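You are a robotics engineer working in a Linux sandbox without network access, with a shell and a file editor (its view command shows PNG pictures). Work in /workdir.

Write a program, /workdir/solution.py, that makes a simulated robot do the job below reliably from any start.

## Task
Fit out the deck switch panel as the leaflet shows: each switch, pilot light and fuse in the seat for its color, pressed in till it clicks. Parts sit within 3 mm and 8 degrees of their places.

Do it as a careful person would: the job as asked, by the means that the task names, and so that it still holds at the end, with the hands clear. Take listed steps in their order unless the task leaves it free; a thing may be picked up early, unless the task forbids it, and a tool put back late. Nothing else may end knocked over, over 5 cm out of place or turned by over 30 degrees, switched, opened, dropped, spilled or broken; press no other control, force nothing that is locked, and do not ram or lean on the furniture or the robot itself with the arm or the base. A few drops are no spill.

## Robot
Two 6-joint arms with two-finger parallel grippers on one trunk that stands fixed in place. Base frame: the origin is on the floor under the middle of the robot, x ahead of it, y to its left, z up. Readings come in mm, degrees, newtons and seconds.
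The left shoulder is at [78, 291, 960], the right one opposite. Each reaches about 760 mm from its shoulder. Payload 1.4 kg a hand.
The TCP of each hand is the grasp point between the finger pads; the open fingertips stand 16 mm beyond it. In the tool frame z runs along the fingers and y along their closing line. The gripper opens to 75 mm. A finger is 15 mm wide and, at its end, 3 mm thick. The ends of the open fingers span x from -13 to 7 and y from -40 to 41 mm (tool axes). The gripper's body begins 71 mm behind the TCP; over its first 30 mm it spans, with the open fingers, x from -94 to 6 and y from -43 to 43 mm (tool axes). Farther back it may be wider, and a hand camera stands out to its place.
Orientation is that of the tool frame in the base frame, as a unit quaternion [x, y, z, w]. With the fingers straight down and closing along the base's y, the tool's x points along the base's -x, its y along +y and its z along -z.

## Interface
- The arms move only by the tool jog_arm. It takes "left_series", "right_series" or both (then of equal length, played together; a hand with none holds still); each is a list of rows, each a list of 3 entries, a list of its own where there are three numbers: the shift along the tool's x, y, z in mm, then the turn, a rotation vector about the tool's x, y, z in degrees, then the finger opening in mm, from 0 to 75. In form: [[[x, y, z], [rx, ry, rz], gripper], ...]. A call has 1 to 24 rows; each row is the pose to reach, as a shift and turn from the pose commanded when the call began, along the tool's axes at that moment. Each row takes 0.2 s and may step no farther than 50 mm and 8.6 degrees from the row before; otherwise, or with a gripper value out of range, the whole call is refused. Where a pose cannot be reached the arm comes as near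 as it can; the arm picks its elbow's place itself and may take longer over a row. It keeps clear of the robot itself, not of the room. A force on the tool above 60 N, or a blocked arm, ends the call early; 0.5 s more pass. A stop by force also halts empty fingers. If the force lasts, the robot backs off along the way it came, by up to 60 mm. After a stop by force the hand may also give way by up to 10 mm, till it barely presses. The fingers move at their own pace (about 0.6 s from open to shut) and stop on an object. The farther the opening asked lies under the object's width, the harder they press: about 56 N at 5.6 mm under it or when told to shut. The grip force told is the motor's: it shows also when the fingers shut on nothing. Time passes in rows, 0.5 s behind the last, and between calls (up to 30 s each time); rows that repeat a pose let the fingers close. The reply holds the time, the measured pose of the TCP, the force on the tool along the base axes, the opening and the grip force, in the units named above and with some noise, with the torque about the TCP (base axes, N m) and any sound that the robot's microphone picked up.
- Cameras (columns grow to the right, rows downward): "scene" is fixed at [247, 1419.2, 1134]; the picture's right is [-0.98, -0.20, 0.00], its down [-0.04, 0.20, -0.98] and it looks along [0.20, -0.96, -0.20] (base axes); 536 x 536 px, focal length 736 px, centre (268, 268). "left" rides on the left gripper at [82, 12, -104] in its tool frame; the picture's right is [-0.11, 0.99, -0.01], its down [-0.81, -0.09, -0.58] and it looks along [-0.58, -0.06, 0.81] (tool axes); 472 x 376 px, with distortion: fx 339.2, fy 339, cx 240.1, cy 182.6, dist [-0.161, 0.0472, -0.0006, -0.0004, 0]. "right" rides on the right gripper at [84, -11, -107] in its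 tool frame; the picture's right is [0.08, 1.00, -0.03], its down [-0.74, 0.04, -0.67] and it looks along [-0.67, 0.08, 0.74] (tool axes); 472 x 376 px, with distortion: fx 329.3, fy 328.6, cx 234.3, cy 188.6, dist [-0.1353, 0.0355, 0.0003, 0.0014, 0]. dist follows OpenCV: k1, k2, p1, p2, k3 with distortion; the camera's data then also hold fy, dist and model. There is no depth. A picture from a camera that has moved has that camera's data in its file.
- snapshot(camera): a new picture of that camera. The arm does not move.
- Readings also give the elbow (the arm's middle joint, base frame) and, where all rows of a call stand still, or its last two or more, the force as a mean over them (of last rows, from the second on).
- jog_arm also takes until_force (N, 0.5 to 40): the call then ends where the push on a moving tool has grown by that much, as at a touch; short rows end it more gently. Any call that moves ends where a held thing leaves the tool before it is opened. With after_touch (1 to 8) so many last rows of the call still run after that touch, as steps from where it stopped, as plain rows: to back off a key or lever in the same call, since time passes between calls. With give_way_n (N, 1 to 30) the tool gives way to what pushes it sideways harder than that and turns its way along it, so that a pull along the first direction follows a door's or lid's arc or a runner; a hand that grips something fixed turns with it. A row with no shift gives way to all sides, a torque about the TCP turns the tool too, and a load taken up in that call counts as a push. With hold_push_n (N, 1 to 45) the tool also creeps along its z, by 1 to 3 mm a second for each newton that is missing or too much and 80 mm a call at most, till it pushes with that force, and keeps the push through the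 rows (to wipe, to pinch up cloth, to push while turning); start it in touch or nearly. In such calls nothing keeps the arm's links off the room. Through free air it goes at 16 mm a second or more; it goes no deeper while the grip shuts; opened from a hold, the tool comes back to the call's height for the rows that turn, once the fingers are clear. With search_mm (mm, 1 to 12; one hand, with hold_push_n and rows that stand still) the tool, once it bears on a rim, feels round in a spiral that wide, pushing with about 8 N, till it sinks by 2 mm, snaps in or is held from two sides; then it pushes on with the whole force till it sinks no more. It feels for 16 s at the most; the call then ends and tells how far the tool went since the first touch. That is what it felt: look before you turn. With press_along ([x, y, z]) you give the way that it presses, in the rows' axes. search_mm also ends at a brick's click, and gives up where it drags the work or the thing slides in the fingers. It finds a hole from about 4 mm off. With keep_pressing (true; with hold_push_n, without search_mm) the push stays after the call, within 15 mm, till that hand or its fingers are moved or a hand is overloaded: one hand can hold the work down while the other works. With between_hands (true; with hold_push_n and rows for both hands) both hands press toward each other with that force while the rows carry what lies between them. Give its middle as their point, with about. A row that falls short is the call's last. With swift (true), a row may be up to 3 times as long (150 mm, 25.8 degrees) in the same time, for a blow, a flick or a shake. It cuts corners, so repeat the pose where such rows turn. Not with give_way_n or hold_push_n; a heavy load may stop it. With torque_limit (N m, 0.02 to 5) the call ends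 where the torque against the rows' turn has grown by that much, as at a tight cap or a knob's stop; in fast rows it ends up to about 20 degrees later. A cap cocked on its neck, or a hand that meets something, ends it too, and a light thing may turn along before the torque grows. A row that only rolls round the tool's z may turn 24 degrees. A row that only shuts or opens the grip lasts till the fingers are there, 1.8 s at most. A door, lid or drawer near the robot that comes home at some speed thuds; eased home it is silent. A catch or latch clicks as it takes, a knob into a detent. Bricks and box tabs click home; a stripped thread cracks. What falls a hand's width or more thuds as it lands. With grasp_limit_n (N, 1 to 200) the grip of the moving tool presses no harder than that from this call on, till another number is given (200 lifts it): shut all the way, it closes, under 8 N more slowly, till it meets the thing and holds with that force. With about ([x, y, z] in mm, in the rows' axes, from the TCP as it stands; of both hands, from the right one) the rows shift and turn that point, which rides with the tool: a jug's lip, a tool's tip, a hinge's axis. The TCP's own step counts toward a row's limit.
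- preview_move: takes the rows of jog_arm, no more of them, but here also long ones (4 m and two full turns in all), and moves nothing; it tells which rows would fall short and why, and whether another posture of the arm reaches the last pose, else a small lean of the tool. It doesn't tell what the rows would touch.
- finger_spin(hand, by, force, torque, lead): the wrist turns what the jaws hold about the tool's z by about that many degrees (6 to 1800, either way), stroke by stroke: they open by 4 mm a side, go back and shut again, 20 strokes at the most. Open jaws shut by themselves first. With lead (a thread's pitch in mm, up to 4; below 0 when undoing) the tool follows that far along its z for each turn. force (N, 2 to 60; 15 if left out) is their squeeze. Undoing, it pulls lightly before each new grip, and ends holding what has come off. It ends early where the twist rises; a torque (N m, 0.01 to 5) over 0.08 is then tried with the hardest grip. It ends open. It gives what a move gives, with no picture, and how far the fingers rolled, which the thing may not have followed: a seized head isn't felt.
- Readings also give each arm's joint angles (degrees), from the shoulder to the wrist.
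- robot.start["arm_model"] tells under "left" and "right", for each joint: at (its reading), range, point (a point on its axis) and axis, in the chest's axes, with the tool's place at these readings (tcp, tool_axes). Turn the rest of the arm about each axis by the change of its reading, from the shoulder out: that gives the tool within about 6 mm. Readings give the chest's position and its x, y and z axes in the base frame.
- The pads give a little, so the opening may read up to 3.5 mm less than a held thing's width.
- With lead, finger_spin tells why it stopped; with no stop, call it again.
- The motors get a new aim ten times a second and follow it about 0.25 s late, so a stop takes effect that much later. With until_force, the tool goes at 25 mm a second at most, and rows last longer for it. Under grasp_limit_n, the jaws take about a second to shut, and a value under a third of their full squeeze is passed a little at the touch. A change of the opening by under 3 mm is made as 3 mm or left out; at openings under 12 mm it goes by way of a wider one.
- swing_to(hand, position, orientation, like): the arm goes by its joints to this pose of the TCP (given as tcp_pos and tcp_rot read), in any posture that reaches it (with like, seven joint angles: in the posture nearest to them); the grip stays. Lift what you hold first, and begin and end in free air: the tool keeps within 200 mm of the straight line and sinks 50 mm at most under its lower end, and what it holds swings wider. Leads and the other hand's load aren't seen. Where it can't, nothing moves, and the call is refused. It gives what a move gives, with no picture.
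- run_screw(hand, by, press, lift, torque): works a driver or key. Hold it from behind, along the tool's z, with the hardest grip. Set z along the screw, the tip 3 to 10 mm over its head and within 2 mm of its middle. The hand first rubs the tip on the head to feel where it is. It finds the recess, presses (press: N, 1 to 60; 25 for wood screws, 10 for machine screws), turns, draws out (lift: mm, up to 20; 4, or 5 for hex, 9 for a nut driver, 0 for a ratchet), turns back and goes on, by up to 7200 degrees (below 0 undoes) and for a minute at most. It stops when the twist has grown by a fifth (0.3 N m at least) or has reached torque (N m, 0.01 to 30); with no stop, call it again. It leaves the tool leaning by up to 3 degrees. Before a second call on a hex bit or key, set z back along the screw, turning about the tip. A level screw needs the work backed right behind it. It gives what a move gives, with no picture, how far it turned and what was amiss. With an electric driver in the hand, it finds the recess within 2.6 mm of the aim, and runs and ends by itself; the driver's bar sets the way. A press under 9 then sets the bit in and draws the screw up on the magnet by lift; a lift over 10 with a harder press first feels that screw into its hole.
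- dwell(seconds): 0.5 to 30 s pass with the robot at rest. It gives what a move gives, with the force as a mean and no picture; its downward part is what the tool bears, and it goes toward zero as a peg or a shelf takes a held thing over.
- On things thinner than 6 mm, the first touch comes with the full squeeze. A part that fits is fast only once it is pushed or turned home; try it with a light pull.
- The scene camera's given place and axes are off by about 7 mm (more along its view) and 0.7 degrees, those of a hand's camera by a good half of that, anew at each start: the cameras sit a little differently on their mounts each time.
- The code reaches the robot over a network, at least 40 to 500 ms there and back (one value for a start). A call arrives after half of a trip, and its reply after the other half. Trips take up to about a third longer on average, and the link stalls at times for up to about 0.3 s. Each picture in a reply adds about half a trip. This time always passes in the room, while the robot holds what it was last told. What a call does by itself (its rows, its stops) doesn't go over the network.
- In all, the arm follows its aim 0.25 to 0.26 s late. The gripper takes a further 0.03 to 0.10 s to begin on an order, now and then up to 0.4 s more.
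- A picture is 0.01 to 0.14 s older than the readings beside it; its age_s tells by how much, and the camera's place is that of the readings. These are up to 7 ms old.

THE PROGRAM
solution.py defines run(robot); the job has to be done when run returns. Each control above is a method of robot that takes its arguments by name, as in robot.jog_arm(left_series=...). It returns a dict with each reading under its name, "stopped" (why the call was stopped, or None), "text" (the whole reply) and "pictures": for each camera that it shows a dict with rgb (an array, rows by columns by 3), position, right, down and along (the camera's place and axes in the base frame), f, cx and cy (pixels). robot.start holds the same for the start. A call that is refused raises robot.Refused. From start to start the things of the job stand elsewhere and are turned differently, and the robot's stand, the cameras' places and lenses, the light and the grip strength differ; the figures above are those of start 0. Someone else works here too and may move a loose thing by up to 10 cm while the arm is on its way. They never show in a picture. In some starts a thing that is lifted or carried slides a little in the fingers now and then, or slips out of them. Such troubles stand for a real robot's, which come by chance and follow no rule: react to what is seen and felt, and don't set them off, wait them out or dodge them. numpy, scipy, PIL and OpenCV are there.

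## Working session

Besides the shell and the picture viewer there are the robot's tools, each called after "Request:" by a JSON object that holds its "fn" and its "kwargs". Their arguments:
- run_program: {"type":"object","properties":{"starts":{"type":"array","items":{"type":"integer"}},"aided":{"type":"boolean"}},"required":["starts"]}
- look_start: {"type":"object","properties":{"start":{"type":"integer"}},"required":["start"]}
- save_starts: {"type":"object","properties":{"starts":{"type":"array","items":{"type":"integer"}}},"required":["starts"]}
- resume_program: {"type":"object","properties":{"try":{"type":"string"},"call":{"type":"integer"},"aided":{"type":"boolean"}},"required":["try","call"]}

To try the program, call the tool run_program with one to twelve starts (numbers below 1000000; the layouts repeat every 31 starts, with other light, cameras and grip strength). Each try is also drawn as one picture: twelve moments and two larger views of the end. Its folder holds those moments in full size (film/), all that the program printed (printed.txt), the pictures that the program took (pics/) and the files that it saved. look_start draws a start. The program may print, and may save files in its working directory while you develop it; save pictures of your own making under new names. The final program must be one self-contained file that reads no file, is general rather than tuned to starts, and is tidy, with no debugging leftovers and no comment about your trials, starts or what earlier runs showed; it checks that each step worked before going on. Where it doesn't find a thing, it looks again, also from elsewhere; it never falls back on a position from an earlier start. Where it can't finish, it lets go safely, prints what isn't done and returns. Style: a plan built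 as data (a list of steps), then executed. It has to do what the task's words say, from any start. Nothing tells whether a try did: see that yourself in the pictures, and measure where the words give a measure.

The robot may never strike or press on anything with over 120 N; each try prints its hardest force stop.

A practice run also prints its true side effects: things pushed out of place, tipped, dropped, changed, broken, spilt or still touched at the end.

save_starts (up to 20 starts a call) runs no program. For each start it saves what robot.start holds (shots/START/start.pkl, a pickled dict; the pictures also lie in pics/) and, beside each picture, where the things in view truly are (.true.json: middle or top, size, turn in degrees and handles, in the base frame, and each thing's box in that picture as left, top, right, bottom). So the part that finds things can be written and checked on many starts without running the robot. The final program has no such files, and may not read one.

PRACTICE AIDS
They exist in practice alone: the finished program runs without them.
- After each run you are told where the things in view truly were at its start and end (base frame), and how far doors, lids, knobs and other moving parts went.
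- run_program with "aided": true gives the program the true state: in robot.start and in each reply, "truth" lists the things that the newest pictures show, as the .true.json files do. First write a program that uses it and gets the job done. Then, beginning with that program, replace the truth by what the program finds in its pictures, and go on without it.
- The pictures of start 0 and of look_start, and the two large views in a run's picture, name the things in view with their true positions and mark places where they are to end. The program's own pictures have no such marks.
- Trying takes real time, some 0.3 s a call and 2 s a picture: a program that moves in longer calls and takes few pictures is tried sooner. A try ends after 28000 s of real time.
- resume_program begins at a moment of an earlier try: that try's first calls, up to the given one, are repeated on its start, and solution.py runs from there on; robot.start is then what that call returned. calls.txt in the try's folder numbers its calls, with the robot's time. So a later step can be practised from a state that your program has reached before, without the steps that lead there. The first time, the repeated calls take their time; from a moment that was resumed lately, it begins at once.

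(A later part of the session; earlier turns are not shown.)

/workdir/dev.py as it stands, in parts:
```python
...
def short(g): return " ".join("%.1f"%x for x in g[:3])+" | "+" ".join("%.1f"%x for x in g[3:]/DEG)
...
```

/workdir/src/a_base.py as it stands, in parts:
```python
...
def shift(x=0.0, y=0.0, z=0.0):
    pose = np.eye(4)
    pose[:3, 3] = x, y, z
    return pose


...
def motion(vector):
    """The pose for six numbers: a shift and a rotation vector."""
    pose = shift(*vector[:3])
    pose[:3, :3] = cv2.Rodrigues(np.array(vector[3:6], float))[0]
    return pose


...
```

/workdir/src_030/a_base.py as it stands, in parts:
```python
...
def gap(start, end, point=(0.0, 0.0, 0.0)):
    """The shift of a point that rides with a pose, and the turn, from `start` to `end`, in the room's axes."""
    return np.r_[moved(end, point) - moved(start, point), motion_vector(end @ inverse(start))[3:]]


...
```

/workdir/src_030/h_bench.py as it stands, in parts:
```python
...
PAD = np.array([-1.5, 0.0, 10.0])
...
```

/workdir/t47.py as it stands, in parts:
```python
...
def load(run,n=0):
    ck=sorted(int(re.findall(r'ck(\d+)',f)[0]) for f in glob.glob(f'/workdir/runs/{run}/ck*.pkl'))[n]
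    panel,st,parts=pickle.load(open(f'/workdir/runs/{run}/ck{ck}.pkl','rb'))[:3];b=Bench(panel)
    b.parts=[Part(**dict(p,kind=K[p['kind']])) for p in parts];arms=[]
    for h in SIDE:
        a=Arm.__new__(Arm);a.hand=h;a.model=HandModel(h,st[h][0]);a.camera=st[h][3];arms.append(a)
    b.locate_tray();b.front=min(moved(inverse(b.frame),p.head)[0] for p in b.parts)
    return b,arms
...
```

```bash
cd /workdir && cat src/z_main.py exp/devtail.py t47.py dev.py tr.sh crop.py; ls; ls runs 2>/dev/null | tail -20
```

```text
# ---------------------------------------------------------------------------
# The plan
# ---------------------------------------------------------------------------

@dataclass
class Step:
    kind: Kind
    colour: str
    column: int

    def __str__(self):
        return f"{self.colour} {self.kind.name} in seat {self.column + 1}"


class Job:
    def __init__(self, robot):
        self.robot = robot
        self.arms = {hand: Arm(robot, hand) for hand in SIDE}
        self.bench = measure_up(list(self.arms.values()))
        self.surveys = 0

    def call_on(self, arm):
        for other in self.arms.values():
            if other is not arm:
                park(other)
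        arm.swing(arm.q)

    def look_over(self, hand):
        self.call_on(self.arms[hand])
        survey(self.arms[hand], self.bench, [kind for kind in STOCK_SIDE if STOCK_SIDE[kind] == hand], self.surveys // 2)
        self.surveys += 1

    def stops(self, part):
        bench, kind = self.bench, part.kind
        if kind is not SWITCH:
            return [bench.seat(kind, column) for column, colour in enumerate(LEAFLET[kind])
                    if colour != part.colour and (kind.name, column) not in bench.filled()]
        height = bench.table - kind.foot * part.scale
        return [Place(upright(x, y, height, yaw * DEG)) for x, y in bench.free_spots("left") for yaw in (-45, 45)]

    def is_done(self, step):
        return any(part.home and (part.kind, part.column) == (step.kind, step.column) for part in self.bench.parts)

    def advance(self, step):
        """Move a part of the step's kind and colour one leg toward its seat."""
        goal = self.bench.seat(step.kind, step.column)
        routes = [(part, Router(self.bench, list(self.arms.values()), part).route(goal, self.stops(part)))
                  for part in self.bench.parts if (part.kind, part.colour, part.home) == (step.kind, step.colour, False)]
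        routes = [(part, legs) for part, legs in routes if legs]
        if not routes:
            raise Setback("no such part is in sight and reach")
        part, legs = min(routes, key=lambda route: route_cost(route[1]))
        trace(step, part.pose[:3, 3], [(leg.arm.hand, round(np.arccos(-leg.grasp[2, 2]) / DEG), round(leg.width), leg.target.column) for leg in legs])  # DEV
        self.call_on(legs[0].arm)
        Carry(self.bench, part, legs[0]).run(last=len(legs) == 1)

    def carry_out(self, step):
        troubles = 0
        for _ in range(7):
            checkpoint(self)  # DEV
            try:
                self.advance(step)
            except Setback as trouble:
                trace("!! SETBACK", step, trouble)  # DEV
                troubles += 1
                if troubles > 2:
                    break
                self.look_over(STOCK_SIDE[step.kind])
            if self.is_done(step):
                return True
        print("not done:", step)


def run(robot):
    job = Job(robot)
    plan = [Step(kind, colour, column) for kind, colours in LEAFLET.items() for column, colour in enumerate(colours)]
    for hand in SIDE:
        job.look_over(hand)
    for step in plan:
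        job.carry_out(step)


import pickle,time,traceback
np.set_printoptions(precision=1,suppress=True,linewidth=200,legacy='1.25')
LOG=[];TR=open('trace.txt','w')
def trace(*a): print('#%d'%(len(LOG)-1),*a,file=TR,flush=True)
def short(g): return ' '.join('%.1f'%x for x in g[:3])+' | '+' '.join('%.1f'%x for x in g[3:]/DEG)
def save_state(panel,arms): pickle.dump((panel,{a.hand:(a.model.values,a.aim,a.cast) for a in arms},None),open('state.pkl','wb'))
class Logged:
    def __init__(s,robot):
        s.r=robot;s.start=robot.start;s.Refused=robot.Refused;LOG.append(('start',{},robot.start))
    def __getattr__(s,name):
        def f(**k):
            try: r=getattr(s.r,name)(**k)
            except s.Refused as e: trace('!! REFUSED',name,e);raise
            LOG.append((name,k,dict(r,pictures={c:dict(p,rgb=cv2.imencode('.png',np.asarray(p['rgb']))[1].tobytes()) for c,p in r.get('pictures',{}).items()})))
            ex=[l for l in r['text'].split('\n') if not l.startswith(('t:','left_','right_','chest','stops so far','stopped in','heard: snap')) and 'allow a turn' not in l] if name!='snapshot' else []
            if ex or r.get('stopped'): trace('!!',name,r.get('stopped'),ex)
            return r
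        return f
_run=run
def run(robot):
    t=time.time()
    try: _run(Logged(robot))
    except Exception as e: trace('!! CRASH',traceback.format_exc());print('CRASH',repr(e))
    finally:
        pickle.dump(LOG,open('log.pkl','wb'));print('real %.0f s cpu %.0f'%(time.time()-t,time.process_time()))
def checkpoint(job):
    b=job.bench
    pickle.dump((np.r_[b.frame[:3,3],yaw_of(b.frame),b.scale],{a.hand:(a.model.values,a.aim,a.cast,a.camera,a.play,a.grip) for a in job.arms.values()},
                 [dict(vars(p),kind=p.kind.name) for p in b.parts]),open('ck%d.pkl'%(len(LOG)-1),'wb'))
def resumed(robot,path):
    panel,st,parts=pickle.load(open('/workdir/runs/'+path,'rb'))
    robot.start=dict(robot.dwell(seconds=0.5),pictures={h:robot.snapshot(camera=h)['pictures'][h] for h in SIDE});LOG[0]=('start',{},robot.start)
    job=Job.__new__(Job);job.robot=robot;job.arms={h:Arm(robot,h) for h in SIDE};job.bench=Bench(panel);job.surveys=0
    for h,a in job.arms.items():
        a.model=HandModel(h,st[h][0]);a.cast=st[h][2]
        if len(st[h])>3: a.aim=st[h][1];a.camera,a.play,a.grip=st[h][3:]
        else: a.swing(a.q+[0,-.03,0,0,0,0])
    K={k.name:k for k in LEAFLET}
    job.bench.parts=[Part(**dict(p,kind=K[p['kind']])) for p in parts or []]
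    return job
exec(open('/workdir/dev.py').read())
import re
K={k.name:k for k in LEAFLET}
def load(run,n=0):
    ck=sorted(int(re.findall(r'ck(\d+)',f)[0]) for f in glob.glob(f'/workdir/runs/{run}/ck*.pkl'))[n]
    panel,st,parts=pickle.load(open(f'/workdir/runs/{run}/ck{ck}.pkl','rb'))[:3];b=Bench(panel)
    b.parts=[Part(**dict(p,kind=K[p['kind']])) for p in parts];arms=[]
    for h in SIDE:
        a=Arm.__new__(Arm);a.hand=h;a.model=HandModel(h,st[h][0]);a.camera=st[h][3];arms.append(a)
    b.locate_tray();b.front=min(moved(inverse(b.frame),p.head)[0] for p in b.parts)
    return b,arms
def show(legs,part):
    if not legs: return 'NONE'
    out=[];pose=part.pose
    for l in legs:
        t=l.target.pose@l.grasp
        out.append(f"{l.arm.hand[0]} w{l.width:.0f} lean{-np.arcsin(t[2,0])/DEG:.0f} yaw{yaw_of(t)/DEG:.0f} "+(f"seat{l.target.column}" if l.target.hole else f"({t[0,3]:.0f},{t[1,3]:.0f}) tilt{np.arccos(np.clip(l.target.pose[2,2],-1,1))/DEG:.0f}"))
    return ' > '.join(out)+' c%.0f'%route_cost(legs)
if __name__=='__main__':
  rng=np.random.default_rng(0)
  for run in ['030_start1','030_start4']:
    b,arms=load(run);print(run,b.tray[:3,3],yaw_of(b.tray)/DEG,b.front,[tuple(int(x) for x in s[:2]) for s in b.free_spots(None)])
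    for kind in LEAFLET:
        for axis,tilt in kind.rests+kind.falls:
            if kind is FUSE and not tilt: continue
            ps=[p for p in b.parts if p.kind is kind];p=ps[rng.integers(6)];b.parts.remove(p)
            q=replace(p,sunk=False);q.pose=q.resting(b.floor(*p.head[:2]+rng.normal(0,8,2)),turn(2,rng.uniform(0,6.3))@turn(axis,tilt*DEG));b.parts.append(q)
            t=time.time();col=LEAFLET[kind].index(p.colour)
            legs=Router(b,arms,q).route(b.seat(kind,col))
            print(kind.name,axis,tilt,q.head[:2].round(),'%.1fs'%(time.time()-t),show(legs,q))
            b.parts.remove(q);b.parts.append(p)
import glob,pickle,sys,time,json
for _f in sorted(glob.glob('/workdir/src/[a-z]_*.py')): exec(compile(open(_f).read(),_f,'exec'))
from mont import mont
np.set_printoptions(precision=2,suppress=True,linewidth=200)
LAY=pickle.load(open('/workdir/layouts.pkl','rb'))
class _R:
    def __init__(s,r): s.start=r
    def snapshot(s,camera):
        p=s.start['pictures'][camera]
        if isinstance(p['rgb'],bytes): p=dict(p,rgb=cv2.imdecode(np.frombuffer(p['rgb'],np.uint8),1))
        return dict(s.start,pictures={camera:p})
    def dwell(s,seconds): return s.start
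import copy
def shots(run,log='log.pkl'):
    L=pickle.load(open(glob.glob(f'/workdir/runs/{run}*/{log}')[0],'rb'));out=[];A={h:Arm(_R(L[0][2]),h) for h in SIDE}
    for i,(n,k,r) in enumerate(L):
        for h in SIDE:
            if h+'_series' in k or k.get('hand')==h: A[h].note(r)
        if n=='snapshot' and k['camera']!='scene':
            a=copy.copy(A[k['camera']]);a.robot=_R(r);a.i=i;out.append(a)
    return out
def see(a,model=None,margin=2.,cast=1.):
    if model is not None: a.model=model if isinstance(model,HandModel) else HandModel(a.hand,model)
    a.cast=cast;return a.look(margin)
def draw(v,fits,k=2,box=None):
    im=cv2.resize(v.rgb[...,::-1].clip(0,255).astype(np.uint8),None,fx=k,fy=k,interpolation=cv2.INTER_CUBIC)
    for f in fits:
        if not hasattr(f,'debug'): continue
        rows,found,good,miss=f.debug
        for p,g in zip(v.project(moved(f.pose,rows[:,:3])),good):
            cv2.circle(im,tuple((((p+.5)*k-.5)*16).astype(int)),14,(0,255,0) if g else (255,0,255),-1,cv2.LINE_AA,4)
    if box is not None:
        c=np.array(box[:2])*k;im=cv2.getRectSubPix(im,(int(box[2]*k),int(box[3]*k)),(float(int(c[0])),float(int(c[1]))))
    return im[::-1,::-1].copy()
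def trace(*a): print(*a)
def short(g): return " ".join("%.1f"%x for x in g[:3])+" | "+" ".join("%.1f"%x for x in g[3:]/DEG)
def cmdtrace(run,log='log.pkl',aim=None):
    L=pickle.load(open(f'/workdir/runs/{run}/{log}','rb'));aim=dict(aim or {});out=[]
    for i,(n,k,r) in enumerate(L):
        if n=='swing_to':
            T=shift(*k['position']);T[:3,:3]=Rotation.from_quat(k['orientation']).as_matrix();aim[k['hand']]=T
        if n=='jog_arm':
            h='left' if 'left_series' in k else 'right';row=k[h+'_series'][-1];aim[h]=aim[h]@motion(np.r_[row[0],np.radians(row[1])])
            T=shift(*r[h+'_tcp_pos']);T[:3,:3]=Rotation.from_quat(r[h+'_tcp_rot']).as_matrix()
            out.append((i,h,len(k[h+'_series']),joint_angles(h,aim[h])[0],joint_angles(h,T)[0],T,r))
    return out
#!/bin/bash
awk -v a=$2 -v b=$3 '{n=substr($1,2)+0} n>=a && n<=b' /workdir/runs/$1/trace.txt | grep -v -E "${4:-found}" | cut -c1-${5:-130}
# crop.py cols size scale run:i,i,i run:i,...
exec(open('/workdir/dev.py').read())
cols,size,k=int(sys.argv[1]),int(sys.argv[2]),float(sys.argv[3]);ims=[]
for spec in sys.argv[4:]:
    run,ids=spec.split(':');ids=[int(x) for x in ids.split(',')]
    panel,st,_=pickle.load(open(f'/workdir/runs/{run}/state.pkl','rb'))
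    S={a.i:a for a in shots(run)}
    for i in ids:
        a=S[max(j for j in S if j<=i)]
        v=see(a,st[a.hand][0],3,st[a.hand][2])
        c=v.project(moved(inverse(v.pose)@v.tool,[6,0,18]))
        im=draw(v,[],k,(c[0],c[1],size,size)) if size else draw(v,[],k)
        cv2.putText(im,f'{run[9:]} {a.i} {a.hand[0]}',(3,16),0,.6,(0,255,255),2);ims.append(im)
    del S
mont(ims,'/workdir/v/a.png',cols)
__pycache__
build.py
cal.pkl
camu.py
crop.py
ct.py
dev.py
ent.py
exp
held.pkl
kin.py
layouts.pkl
mont.py
old
parts.pkl
pics
pics.py
plot.py
runs
sg.pkl
sg2.pkl
shots
solution.py
src
src_029
src_030
start0
sub.py
t10.py
t11.py
t12.py
t13.py
t14.py
t15.py
t16.py
t17.py
t18.py
t19.py
t20.py
t21.py
t22.py
t23.py
t24.py
t25.py
t26.py
t27.py
t28.py
t29.py
t30.py
t31.py
t32.py
t33.py
t34.py
t4.py
t40.py
t41.py
t42.py
t43.py
t44.py
t45.py
t46.py
t47.py
t5.py
t6.py
t7.py
t8.py
t9.py
tr.sh
v
021_start5
022_start5
023_start5
024_start5
025_start5
026_start5
027_start5
028_start5
029_start12
029_start20
029_start5
029_start8
030_start1
030_start12
030_start2
030_start3
030_start4
030_start5
030_start6
030_start8
```

View /workdir/start0/pics/000_scene.png

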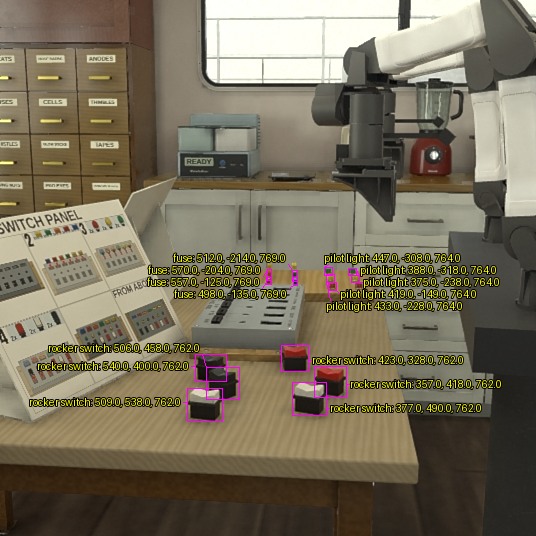

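```bash
cd /workdir && ls runs/030_start1 | head -30; ls runs/030_start1/film; grep -h '!!' runs/030_start*/trace.txt | cut -c1-170 | head -60; cat t45.py; cat mont.py; nproc; free -g
```

```text
calls.txt
ck126.pkl
ck164.pkl
ck210.pkl
ck229.pkl
ck246.pkl
ck295.pkl
ck338.pkl
ck374.pkl
ck415.pkl
ck460.pkl
ck491.pkl
ck526.pkl
ck545.pkl
ck562.pkl
ck596.pkl
ck635.pkl
ck675.pkl
ck707.pkl
ck745.pkl
ck778.pkl
ck812.pkl
ck849.pkl
ck888.pkl
film
film.png
log.pkl
pics
printed.txt
solution.py
00_0s.png
01_57s.png
02_114s.png
03_192s.png
04_305s.png
05_470s.png
06_645s.png
07_838s.png
08_1034s.png
09_1274s.png
10_1567s.png
11_1870s.png
#210 !! SETBACK red fuse in seat 2 no such part is in sight and reach
#229 !! SETBACK red fuse in seat 2 no such part is in sight and reach
#246 !! SETBACK red fuse in seat 2 no such part is in sight and reach
#436 !! jog_arm stopped in row 8 (left hand): the held thing left the tool; the commanded pose is now the measured one []
#440 !! SETBACK green light in seat 1 stopped in row 8 (left hand): the held thing left the tool; the commanded pose is now the measured one
#526 !! SETBACK green light in seat 3 no such part is in sight and reach
#545 !! SETBACK green light in seat 3 no such part is in sight and reach
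#562 !! SETBACK green light in seat 3 no such part is in sight and reach
#658 !! SETBACK red light in seat 6 the fingers missed the part
#538 !! jog_arm stopped in row 1 (left hand): the force on the tool passed its limit at 60 N (the readings are from after the stop); the commanded pose is now the measure
#542 !! SETBACK green light in seat 1 stopped in row 1 (left hand): the force on the tool passed its limit at 60 N (the readings are from after the stop); the commanded p
#784 !! jog_arm stopped in row 6 (left hand): the held thing left the tool; the commanded pose is now the measured one []
#788 !! SETBACK black switch in seat 1 stopped in row 6 (left hand): the held thing left the tool; the commanded pose is now the measured one
#571 !! jog_arm stopped in row 10 (right hand): the arm was blocked; the commanded pose is now the measured one []
#586 !! SETBACK green light in seat 3 the part is not where it was
#614 !! SETBACK green light in seat 3 the part is not where it was
#642 !! SETBACK green light in seat 3 the part is not where it was
#525 !! jog_arm stopped in row 10 (right hand): the arm was blocked; the commanded pose is now the measured one []
#540 !! SETBACK green light in seat 3 the part is not where it was
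#568 !! SETBACK green light in seat 3 the part is not where it was
#596 !! SETBACK green light in seat 3 the part is not where it was
#738 !! SETBACK black switch in seat 1 the part is not where it was
#206 !! jog_arm stopped in row 9 (left hand): the force on the tool passed its limit at 60 N (the readings are from after the stop); the commanded pose is now the measure
#458 !! jog_arm stopped in row 6 (left hand): the force on the tool passed its limit at 60 N (the readings are from after the stop); the commanded pose is now the measure
exec(open('/workdir/dev.py').read())
import re
K={k.name:k for k in LEAFLET};ims=[]
for run in sys.argv[1:]:
    ck=min(int(re.findall(r'ck(\d+)',f)[0]) for f in glob.glob(f'/workdir/runs/{run}/ck*.pkl'))
    panel,st,parts=pickle.load(open(f'/workdir/runs/{run}/ck{ck}.pkl','rb'));b=Bench(panel)
    parts=[Part(**dict(p,kind=K[p['kind']])) for p in parts]
    c=2.2;xs,ys=np.arange(900,150,-c),np.arange(650,-600,-c)
    acc=np.zeros((len(xs),len(ys),3));best=np.full(acc.shape[:2],1e9)
    for a in shots(run):
        if a.i>ck: break
        v=see(a,st[a.hand][0],5,st[a.hand][2])
        for z,m in ((b.table,ys[None,:]+0*xs[:,None]>-80),(b.table+18.3*b.scale,ys[None,:]+0*xs[:,None]<=-80)):
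            im,seen=level_plan(v,v.rgb,xs,ys,z)
            d=np.hypot(xs[:,None]-v.pose[0,3],ys[None]-v.pose[1,3])/(v.pose[2,3]-z)
            u=seen&(d<best)&m;acc[u]=im[u];best[u]=d[u]
    im=np.uint8(acc.clip(0,255))[...,::-1].copy()
    P=np.float32([p.pose[:2,3] for p in parts if p.kind is not SWITCH]);(cx,cy),(w,h),an=cv2.minAreaRect(P);print(run,b.scale,w/b.scale,h/b.scale)
    box=cv2.boxPoints(((cx,cy),(w+60*b.scale,h+60*b.scale),an))
    cv2.polylines(im,[np.int32(np.c_[(650-box[:,1])/c,(900-box[:,0])/c])],True,(0,255,0),1)
    for x in (200,300,400,700,800): cv2.line(im,(0,int((900-x)/c)),(len(ys),int((900-x)/c)),(255,255,0),1)
    ims.append(im)
mont(ims,'v/a.png',2)
import sys,cv2,numpy as np
def mont(files,out,cols,scale=1.0,crop=None,label=True):
    ims=[]
    for f in files:
        im=cv2.imread(f) if isinstance(f,str) else f
        if crop: im=im[crop[1]:crop[3],crop[0]:crop[2]]
        im=cv2.resize(im,None,fx=scale,fy=scale,interpolation=cv2.INTER_CUBIC if scale>1 else cv2.INTER_AREA)
        if label and isinstance(f,str): cv2.putText(im,f[-32:],(3,12),0,0.4,(0,255,255),1)
        ims.append(im)
    H=max(i.shape[0] for i in ims);W=max(i.shape[1] for i in ims)
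    rows=(len(ims)+cols-1)//cols
    M=np.zeros((rows*H,cols*W,3),np.uint8)
    for k,i in enumerate(ims):
        M[k//cols*H:k//cols*H+i.shape[0],k%cols*W:k%cols*W+i.shape[1]]=i
    cv2.imwrite(out,M)
if __name__=='__main__':
    mont(sys.argv[4:],sys.argv[1],int(sys.argv[2]),float(sys.argv[3]))
2
               total        used        free      shared  buff/cache   available
Mem:               3           0           3           0           0           3
Swap:              0           0           0
```

```bash
cd /workdir && ./tr.sh 030_start4 545 572; echo; ./tr.sh 030_start5 500 526; grep -h ' part ' runs/030_start*/trace.txt | grep -v 'at part' | grep -v SETBACK | awk '{print $3}' | sort -n | awk '{a[NR]=$1} END{for(i=1;i<=25;i++) printf a[i]" "; print "n",NR, a[int(NR/2)]}'
```

```text
#545    part 1.66 0.2 -0.3 -0.2 | 0.0 0.0 0.0
#545   at part 2 -0.2 0.9 0.2 | -0.1 -0.3 0.0
#548    held 0.95 w 14.8 -2.9 -0.5 -2.6 | -0.1 1.4 -0.0
#553    held 0.95 w 14.8 -1.8 -2.2 -2.5 | -1.1 1.0 -0.0
#553    panel 0.99 109 -0.3 0.1 -0.2 | -0.0 -0.0 0.0
#555    held 0.92 w 14.8 -1.8 -2.1 -2.5 | -1.2 1.2 -0.0
#555    panel 0.97 132 -0.5 0.3 -0.0 | -0.0 0.0 0.0
#558   hover 0 3 -0.2 -0.3 17.2 | -0.2 0.2 0.1
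#559    down 1.0 0.5 12.1 | 0.1 -0.1 0.0 [-0.6 -0.4  1.3]
#560    push 6 (0.0, 9) 0.4 -0.3 10.4 | -0.2 0.0 0.0 [-2.3 -1.2  5.3] False
#561    push 11 (0.0, 17) -0.7 -1.4 8.1 | -0.3 0.3 -0.0 [ 0.7  0.  13.5] False
#562    lowered 1.4 0.8 12.1 | 0.6 -0.6 0.1 [1.2 0.1 6.2]
#563    push 3 (0.0, 5) 1.3 -0.2 10.9 | 0.2 -0.0 0.0 [-3.3 -2.6  4.8] False
#564    stroke 11 (0.0, 17) 1.7 -0.2 10.9 | -0.0 0.3 -0.2 [-1.5 -1.9  8.5] False
#565    stroke 16 (0.0, 25) 1.9 -0.7 11.0 | -0.1 0.1 -0.2 [-0.3 -0.1  8.3] False
#566    stroke 22 (0.0, 34) 1.0 0.3 10.8 | 0.3 -0.3 -0.2 [-1.2 -1.4  4.2] False
#567    stroke 28 (0.0, 43) 1.2 0.4 10.5 | 0.2 -0.1 -0.1 [-4.1 -2.9  8.3] False
#568    stroke 33 (0.15, 42) 1.4 0.4 10.3 | -0.1 0.2 -0.1 [-6.  -3.4  5. ] False
#569    stroke 37 (0.25, 41) 1.1 0.2 10.4 | 0.7 -0.7 -0.1 [-3.9 -2.5  4. ] False
#570    stroke 41 (0.3, 42) 1.7 0.2 10.1 | 0.3 -0.3 -0.1 [-5.3 -3.8  6.3] False
#571 !! jog_arm stopped in row 10 (right hand): the arm was blocked; the commanded pose is now the measured one []

#501    part 1.65 0.2 -0.4 0.1 | -0.0 0.0 -0.1
#501   at part 1 -0.3 0.3 0.1 | 0.2 -0.1 -0.2
#504    held 1.14 w 13.0 -5.2 0.1 -3.5 | 0.0 1.3 0.0
#509    held 0.95 w 13.0 -3.9 -3.6 -3.7 | -0.9 0.9 -0.0
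#509    panel 1.00 110 0.6 0.6 0.5 | -0.0 -0.0 -0.0
#511    held 1.03 w 13.0 -3.8 -3.5 -3.8 | -0.9 1.0 -0.0
#511    panel 1.00 136 0.0 0.2 0.0 | 0.0 0.0 -0.0
#512   hover 0 1 -0.2 0.1 16.0 | 0.1 0.3 -0.5
#513    down -0.1 -0.3 11.5 | 0.0 0.0 -0.2 [0.7 0.9 3.9]
#514    push 6 (0.0, 8) -1.5 -0.9 10.0 | -0.2 0.2 -0.2 [0.9 0.  5.1] False
#515    push 11 (0.0, 15) -2.6 -1.8 8.2 | -0.5 0.5 -0.1 [-2.7 -2.1 10.3] False
#516    lowered -1.1 0.2 11.4 | 0.6 -0.6 -0.0 [1.7 1.6 3.6]
#517    push 3 (0.0, 4) -1.1 -0.3 10.2 | 0.3 -0.5 -0.1 [-1.6 -1.1  5.8] False
#518    stroke 11 (0.0, 15) -1.5 -0.1 9.7 | 0.3 -0.2 -0.1 [-3.1 -1.6  7.9] False
#519    stroke 16 (0.0, 22) -1.2 -0.3 10.1 | 0.0 -0.1 -0.1 [0.5 0.4 8.3] False
#520    stroke 22 (0.0, 30) -1.3 0.5 9.8 | 0.3 -0.1 0.0 [-1.2 -2.7  8.6] False
#521    stroke 28 (0.0, 38) -1.1 0.4 9.6 | 0.4 -0.3 -0.1 [-2.2 -3.3  7.4] False
#522    stroke 33 (0.05, 42) -0.4 1.2 9.3 | 0.3 -0.1 -0.1 [-4.3 -2.7  4.4] False
#523    stroke 37 (0.15, 41) -0.8 2.1 9.5 | 0.8 -0.1 0.1 [-2.1 -2.6  8.1] False
#524    stroke 41 (0.2, 42) -0.7 3.3 9.3 | 1.2 -0.1 0.3 [-2.6 -1.1  8.4] False
#525 !! jog_arm stopped in row 10 (right hand): the arm was blocked; the commanded pose is now the measured one []
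0.12 0.39 0.49 0.54 0.67 0.68 0.69 0.85 0.98 1.03 1.04 1.14 1.17 1.29 1.31 1.31 1.33 1.35 1.36 1.40 1.41 1.44 1.44 1.45 1.47 n 684 1.78
```

```bash
cd /workdir && python crop.py 4 110 3 030_start4:545,548,553,555 030_start5:501,504,509,511 && grep -h ' held ' runs/030_start*/trace.txt | grep -v '!!' | awk '{print $3}' | sort -n | awk '{a[NR]=$1} END{for(i=1;i<=60;i++) printf a[i]" "; print "n",NR, a[int(NR/2)]}'; grep -H 'green light' runs/030_start[45]/trace.txt | head -20; cat t41.py
```

```text
0.70 0.75 0.77 0.79 0.80 0.90 0.92 0.95 0.95 0.95 1.03 1.14 1.18 1.20 1.21 1.23 1.29 1.31 1.31 1.34 1.35 1.38 1.38 1.38 1.39 1.39 1.39 1.39 1.39 1.40 1.40 1.40 1.40 1.41 1.42 1.43 1.43 1.43 1.44 1.44 1.44 1.45 1.45 1.46 1.46 1.46 1.46 1.46 1.46 1.47 1.47 1.47 1.47 1.47 1.47 1.47 1.47 1.48 1.48 1.48 n 502 1.76
runs/030_start4/trace.txt:#452 green light in seat 1 [ 448.5 -180.3  758.6] [('left', 34, 16, 0)]
runs/030_start4/trace.txt:#532 green light in seat 3 [ 461.9 -277.1  758.8] [('right', 40, 16, 2)]
runs/030_start4/trace.txt:#576 green light in seat 3 [582.9  63.4 800.3] [('left', 26, 16, 2)]
runs/030_start4/trace.txt:#586 !! SETBACK green light in seat 3 the part is not where it was
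runs/030_start4/trace.txt:#605 green light in seat 3 [582.9  63.4 800.3] [('left', 26, 16, 2)]
runs/030_start4/trace.txt:#614 !! SETBACK green light in seat 3 the part is not where it was
runs/030_start4/trace.txt:#633 green light in seat 3 [582.9  63.4 800.3] [('left', 26, 16, 2)]
runs/030_start4/trace.txt:#642 !! SETBACK green light in seat 3 the part is not where it was
runs/030_start5/trace.txt:#405 green light in seat 1 [ 430.6 -237.9  756.8] [('left', 40, 14, 0)]
runs/030_start5/trace.txt:#489 green light in seat 3 [ 420.3 -325.9  756.7] [('right', 36, 14, 2)]
runs/030_start5/trace.txt:#530 green light in seat 3 [548.1  79.3 792.5] [('left', 22, 14, 2)]
runs/030_start5/trace.txt:#540 !! SETBACK green light in seat 3 the part is not where it was
runs/030_start5/trace.txt:#559 green light in seat 3 [548.1  79.3 792.5] [('left', 22, 14, 2)]
runs/030_start5/trace.txt:#568 !! SETBACK green light in seat 3 the part is not where it was
runs/030_start5/trace.txt:#587 green light in seat 3 [548.1  79.3 792.5] [('left', 22, 14, 2)]
runs/030_start5/trace.txt:#596 !! SETBACK green light in seat 3 the part is not where it was
exec(open('/workdir/dev.py').read())
H=pickle.load(open('held.pkl','rb'));K={k.name:k for k in LEAFLET}
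def mk(h):
    run,i,kn,col,sc,grasp,v0,pic,cast,pose,tool,lens,op=h
    view=View(pic,cast);view.pose,view.tool,view.lens=pose,tool,lens;view.screens=hand_solids(inverse(pose)@tool,op,2)
    return view,Part(K[kn],col,sc,inverse(grasp)@motion(v0),spreads(.5,.5,.5,.5,1,.5)),grasp
if __name__=='__main__':
  last=None;rows=[]
  for h in H:
    key=(h[0],h[6].tobytes())
    n=0 if key!=last else n+1;last=key
    if n>2: continue
    view,held,grasp=mk(h)
    def judge(g):
        seen,share=fit_part(view,g,view.tool)
        return seen,share,match_patches(view,seen,inverse(view.pose)@view.tool@seen.body,1)[0]
    s0=judge(held)
    down=view.tool[:3,:3].T@-UP*[1,0,1]
    alt=max((judge(replace(held,pose=shift(*d*down)@held.pose,doubt=spreads(1.2,.3,1.2,.3,4,.3))) for d in range(3,16,2)),key=lambda r:r[1]+r[2])
    rows.append((alt[1]+alt[2]-s0[1]-s0[2],h[0],h[1],h[2],h[3],round(s0[1],2),round(float(s0[2]),2),round(alt[1],2),round(float(alt[2]),2),short(motion_vector(inverse(held.pose)@alt[0].pose))))
  rows.sort(reverse=True)
  for r in rows[:14]: print('%.2f'%r[0],*r[1:])
  print(len(rows))
  for r in sorted(rows,key=lambda r:r[5]+r[6])[:12]: print('%.2f'%r[0],*r[1:])
```

View /workdir/v/a.png

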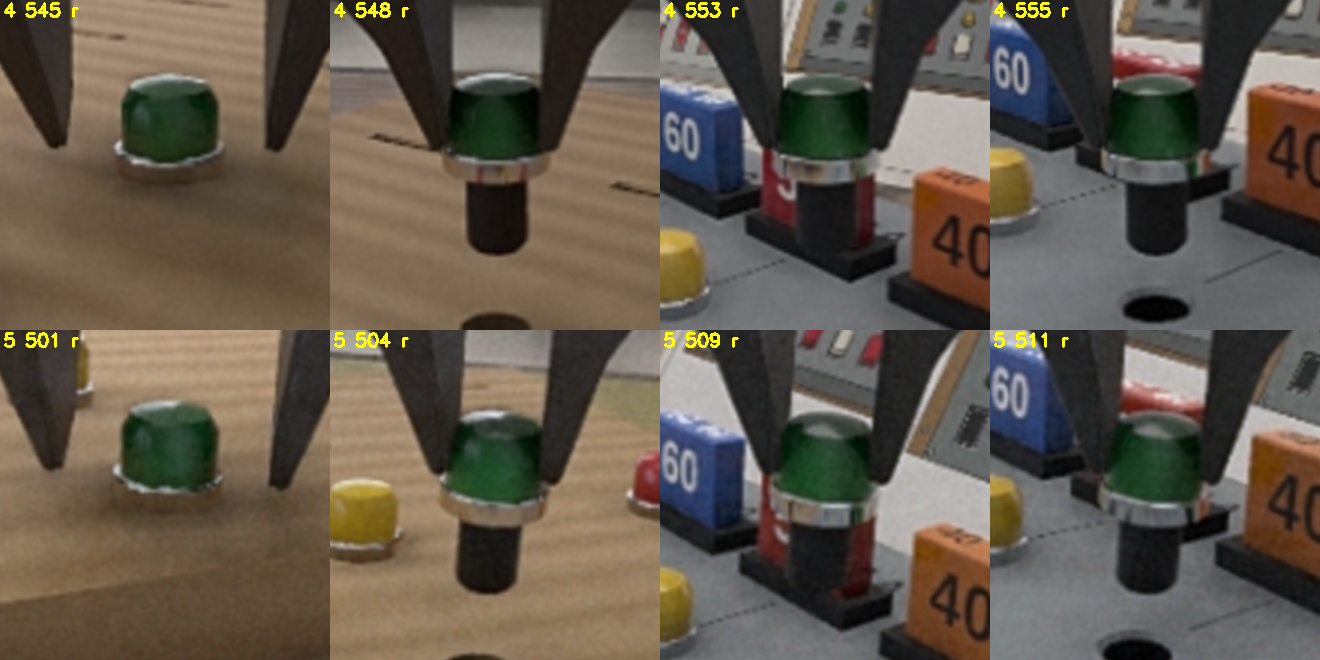

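```bash
cd /workdir && cat > t48.py <<'E'
exec(open('/workdir/dev.py').read())
for run in sys.argv[1:]:
    L=pickle.load(open(f'/workdir/runs/{run}/log.pkl','rb'))
    out=[]
    for i,(n,k,r) in enumerate(L):
        if n!='jog_arm': continue
        h='left' if 'left_series' in k else 'right';rows=k[h+'_series']
        j=max(j for j in range(i) if L[j][0]!='snapshot');p=L[j][2]
        if rows[-1][2]==0 and p[h+'_gripper_width']-r[h+'_gripper_width']>8:
            T=lambda r:shift(*r[h+'_tcp_pos'])@motion(np.r_[0,0,0,Rotation.from_quat(r[h+'_tcp_rot']).as_rotvec()])
            g=gap(T(p),T(r),PAD)
            if np.linalg.norm(g[:3])>1: print(run,i,h,'w%.0f'%r[h+'_gripper_width'],short(g),np.array(r[h+'_joint angles'])-p[h+'_joint angles'],r[h+'_contact_force'])
E
python t48.py 030_start4 030_start5 030_start8 030_start2 030_start3; grep -c SLID runs/030_start*/trace.txt; grep -n "def sight_held" -A22 src_030/i_cell.py
```

```text
030_start4 245 left w30 -0.8 -0.4 -1.0 | 0.2 0.1 -0.2 [ 0.1  0.   0.   0.1 -0.1  0.  -0.2] [1.8, -0.8, -0.5]
030_start4 401 right w30 0.7 -0.9 0.6 | 0.1 -0.1 0.0 [ 0.  -0.1  0.   0.  -0.1 -0.2 -0.1] [1.2, -0.6, 0.1]
030_start4 546 right w15 3.4 0.1 4.6 | 0.1 -1.0 0.1 [ 0.  -0.5  0.   0.  -0.5  0.   0. ] [0.8, 0.0, 0.8]
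030_start4 656 right w15 2.2 -0.1 2.1 | 0.1 -0.6 -0.1 [ 0.  -0.2  0.   0.  -0.3  0.   0. ] [0.0, 0.8, 0.7]
030_start4 787 left w20 -0.8 0.6 -0.1 | -0.1 0.1 0.0 [-0.1  0.   0.   0.   0.1  0.   0. ] [-0.9, -0.1, 0.8]
030_start4 824 left w20 1.3 0.2 3.1 | -0.2 -0.2 0.1 [ 0.   0.   0.  -0.7  0.5  0.   0.1] [2.0, 0.4, 0.4]
030_start4 929 left w20 0.2 -1.1 -0.1 | -0.1 0.0 0.1 [ 0.1 -0.1  0.   0.   0.   0.   0.2] [-0.1, -0.3, 0.2]
030_start5 174 left w27 0.1 -0.7 -0.9 | -0.3 -0.0 -0.2 [-0.1  0.   0.   0.1 -0.4 -0.3  0. ] [0.7, -1.0, 1.6]
030_start5 215 right w27 1.8 0.3 0.7 | -0.0 -0.4 -0.0 [ 0.1 -0.1  0.   0.1 -0.4  0.   0. ] [1.8, -1.0, -0.1]
030_start5 248 left w27 0.3 -0.7 0.9 | -0.3 0.0 0.0 [ 0.   0.1  0.  -0.2  0.   0.   0.2] [1.0, -0.2, 0.3]
030_start5 351 right w27 0.9 0.0 2.3 | 0.1 -0.4 0.0 [ 0.  -0.3  0.   0.   0.   0.   0. ] [-0.1, 0.6, 0.3]
030_start5 502 right w13 4.9 -0.7 4.5 | -0.1 -1.4 -0.0 [ 0.  -0.5  0.   0.  -0.9  0.   0. ] [-0.4, -0.7, 1.2]
030_start5 609 right w13 1.6 -0.4 1.3 | -0.2 -0.5 -0.0 [ 0.  -0.1  0.   0.  -0.5  0.2  0.1] [0.5, 0.1, -0.1]
030_start5 650 right w13 1.2 -0.1 1.1 | -0.0 -0.2 0.0 [ 0.1  0.   0.  -0.2  0.   0.  -0.1] [-1.7, 0.5, 0.7]
030_start5 723 left w18 3.0 -0.8 1.5 | -0.3 -0.7 0.1 [-0.1 -0.2  0.   0.  -0.5  0.  -0.1] [0.7, -1.3, 0.0]
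030_start5 784 left w18 4.6 0.9 7.0 | 0.3 -1.0 0.2 [ 0.  -0.4  0.  -0.5 -0.1  0.1  0.1] [-0.5, -0.1, 0.3]
030_start5 822 left w22 -1.2 -0.0 -0.3 | -0.0 0.2 -0.1 [ 0.   0.   0.   0.   0.3  0.  -0.1] [-0.8, 0.7, 0.5]
030_start5 854 left w18 1.6 0.9 0.9 | 0.3 -0.2 0.2 [ 0.   0.   0.  -0.2 -0.1  0.2  0.1] [-0.4, 0.1, 1.7]
030_start8 230 right w28 1.7 0.7 1.1 | 0.3 -0.3 0.1 [ 0.   0.   0.   0.  -0.4 -0.4  0. ] [-0.7, 0.5, 0.7]
030_start8 311 right w28 1.0 -0.4 1.8 | -0.1 -0.1 -0.2 [ 0.  -0.1  0.  -0.4  0.3  0.1  0. ] [-1.9, -0.1, 0.1]
030_start8 355 left w28 -1.6 0.1 -0.5 | -0.0 0.4 -0.0 [ 0.   0.   0.  -0.1  0.6 -0.1  0.1] [-1.7, 1.1, -0.9]
030_start8 396 right w28 -0.9 0.1 -2.0 | 0.1 0.0 -0.2 [ 0.   0.   0.   0.4 -0.4  0.   0.2] [3.3, 0.7, 1.1]
030_start8 439 left w28 -0.3 0.3 1.5 | -0.0 0.1 0.0 [ 0.   0.   0.  -0.4  0.5  0.   0.1] [1.5, -0.4, -0.1]
030_start8 519 right w28 -0.4 0.2 -1.1 | 0.2 0.1 -0.2 [ 0.   0.   0.   0.2 -0.2  0.   0.2] [-0.8, 0.0, 0.1]
030_start8 657 right w14 0.8 0.8 1.3 | 0.1 -0.0 0.0 [ 0.  -0.1  0.   0.   0.  -0.1  0. ] [0.4, 0.0, 0.0]
030_start8 937 left w18 2.2 -0.4 2.6 | -0.3 -0.6 0.2 [ 0.  -0.4  0.   0.  -0.2  0.   0.1] [0.1, 1.2, -0.5]
030_start2 203 left w28 0.8 0.1 3.3 | 0.2 -0.1 -0.1 [ 0.   0.2  0.  -1.   0.9  0.  -0.2] [-2.7, 2.2, -0.2]
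030_start2 286 left w27 1.3 -0.8 2.9 | 0.3 -0.5 -0.0 [ 0.2  0.   0.  -0.4  0.1  0.6 -0.2] [0.2, 0.4, 0.4]
030_start2 366 right w27 1.1 -0.1 0.7 | 0.1 -0.2 0.3 [-0.1  0.   0.   0.  -0.4 -0.2 -0.1] [-0.6, -0.2, 0.2]
030_start2 438 left w14 2.3 -2.7 8.3 | -0.9 -0.5 -0.2 [-0.1 -0.6  0.   0.  -0.5 -0.3 -0.1] [1.0, -0.8, 0.1]
030_start2 510 right w15 1.8 0.1 1.3 | -0.3 -0.5 0.0 [ 0.1  0.   0.   0.  -0.5  0.1 -0.2] [0.6, -0.8, 0.0]
030_start2 550 left w14 0.8 -1.0 1.5 | -0.2 -0.2 -0.1 [ 0.   0.   0.  -0.3  0.   0.  -0.1] [-0.3, 1.0, 0.3]
030_start2 591 right w14 0.8 0.4 1.8 | -0.0 -0.3 0.0 [ 0.1 -0.3  0.   0.   0.   0.   0. ] [0.7, 0.2, -0.6]
030_start2 622 right w14 0.9 0.4 1.1 | 0.2 -0.5 0.0 [ 0.  -0.2  0.   0.4 -0.6  0.   0. ] [-0.4, 0.3, 0.8]
030_start3 141 right w30 1.5 0.3 0.6 | 0.1 -0.4 0.3 [ 0.   0.   0.   0.  -0.4 -0.2 -0.1] [-1.1, -0.1, -0.7]
030_start3 345 left w30 1.8 -1.0 0.9 | -0.2 -0.5 -0.1 [ 0.   0.   0.   0.  -0.5  0.   0. ] [-0.6, 0.5, 0.8]
030_start3 414 left w30 0.7 -0.7 2.0 | -0.2 -0.2 -0.3 [-0.1  0.   0.  -0.2 -0.1 -0.1 -0.2] [0.0, 1.0, -0.7]
030_start3 538 left w14 -0.0 -0.0 3.5 | -0.0 0.2 0.0 [ 0.  -0.2  0.  -0.4  0.6 -0.1  0.1] [2.5, -3.5, -0.4]
030_start3 607 left w17 0.2 -1.6 -0.3 | -0.4 -0.3 0.1 [ 0.1  0.   0.   0.4 -1.   0.   0.1] [1.3, -2.1, 1.2]
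030_start3 673 right w15 0.4 0.7 0.7 | -0.0 -0.2 0.1 [ 0.1 -0.1  0.  -0.1 -0.1  0.  -0.1] [0.8, 0.0, -0.5]
030_start3 781 left w20 2.5 0.6 2.4 | 0.0 -0.3 0.3 [ 0.   0.   0.  -0.5 -0.1  0.   0.3] [-2.6, -0.5, 0.0]
030_start3 784 left w0 -0.5 1.1 34.1 | -0.1 0.1 0.2 [-0.1 -1.4  0.  -5.   6.6 -0.1 -0.1] [-2.5, -1.0, -1.6]
030_start3 851 left w20 0.8 0.3 1.4 | 0.1 -0.1 0.1 [ 0.  -0.2  0.   0.  -0.1  0.2  0.1] [1.8, 1.0, -0.7]
030_start3 882 left w20 1.7 0.4 0.0 | -0.0 -0.3 0.0 [-0.2  0.   0.   0.  -0.3 -0.1 -0.1] [-0.1, 0.1, -0.1]
runs/030_start1/trace.txt:0
runs/030_start12/trace.txt:0
runs/030_start2/trace.txt:0
runs/030_start3/trace.txt:0
runs/030_start4/trace.txt:0
runs/030_start5/trace.txt:0
runs/030_start6/trace.txt:0
runs/030_start8/trace.txt:0
196:    def sight_held(self, view):
197-        """Check that the part is still in the fingers, and whether it has slid in them."""
198-        if not self.holds():
199-            raise Setback("the part is not in the fingers")
200-        guess = replace(self.held, doubt=self.held.doubt + spreads(0.3, 0.2, 0.3, 0.1, 0.5, 0.1))
201-
202-        def slide(fitted):
203-            return np.linalg.norm(fitted.head - guess.head)
204-
205-        fits = [fit_merit(view, guess, view.tool)]
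206-        if fits[0].merit < 1.6:
207-            down = view.tool[2, :3] * [-1, 0, -1]
208-            fits += [fit_merit(view, replace(guess, pose=shift(*way * down) @ guess.pose), view.tool) for way in SLIDES]
209-        self.held = max(fits, key=lambda fitted: fitted.merit - min(0.06 * slide(fitted), 0.3))
210-        if slide(self.held) > 3:
211-            trace("   !! SLID %.1f" % slide(self.held), [round(float(f.merit), 2) for f in fits])  # DEV
212-            self.held = fit_merit(view, replace(self.held, doubt=spreads(0.7, 0.3, 0.7, 0.3, 3, 0.3)), view.tool)
213-        trace("   held %.2f w %.1f" % (self.held.merit, self.arm.opening), short(gap(self.arm.tool @ inverse(self.leg.grasp), self.arm.tool @ self.held.pose)))  # DEV
214-
215-    def take(self):
216-        arm, part, grasp = self.arm, self.part, self.leg.grasp
217-        arm.grip = self.leg.width + 34
218-        arm.move(self.aloft(part.pose @ grasp, 50), 35)
```

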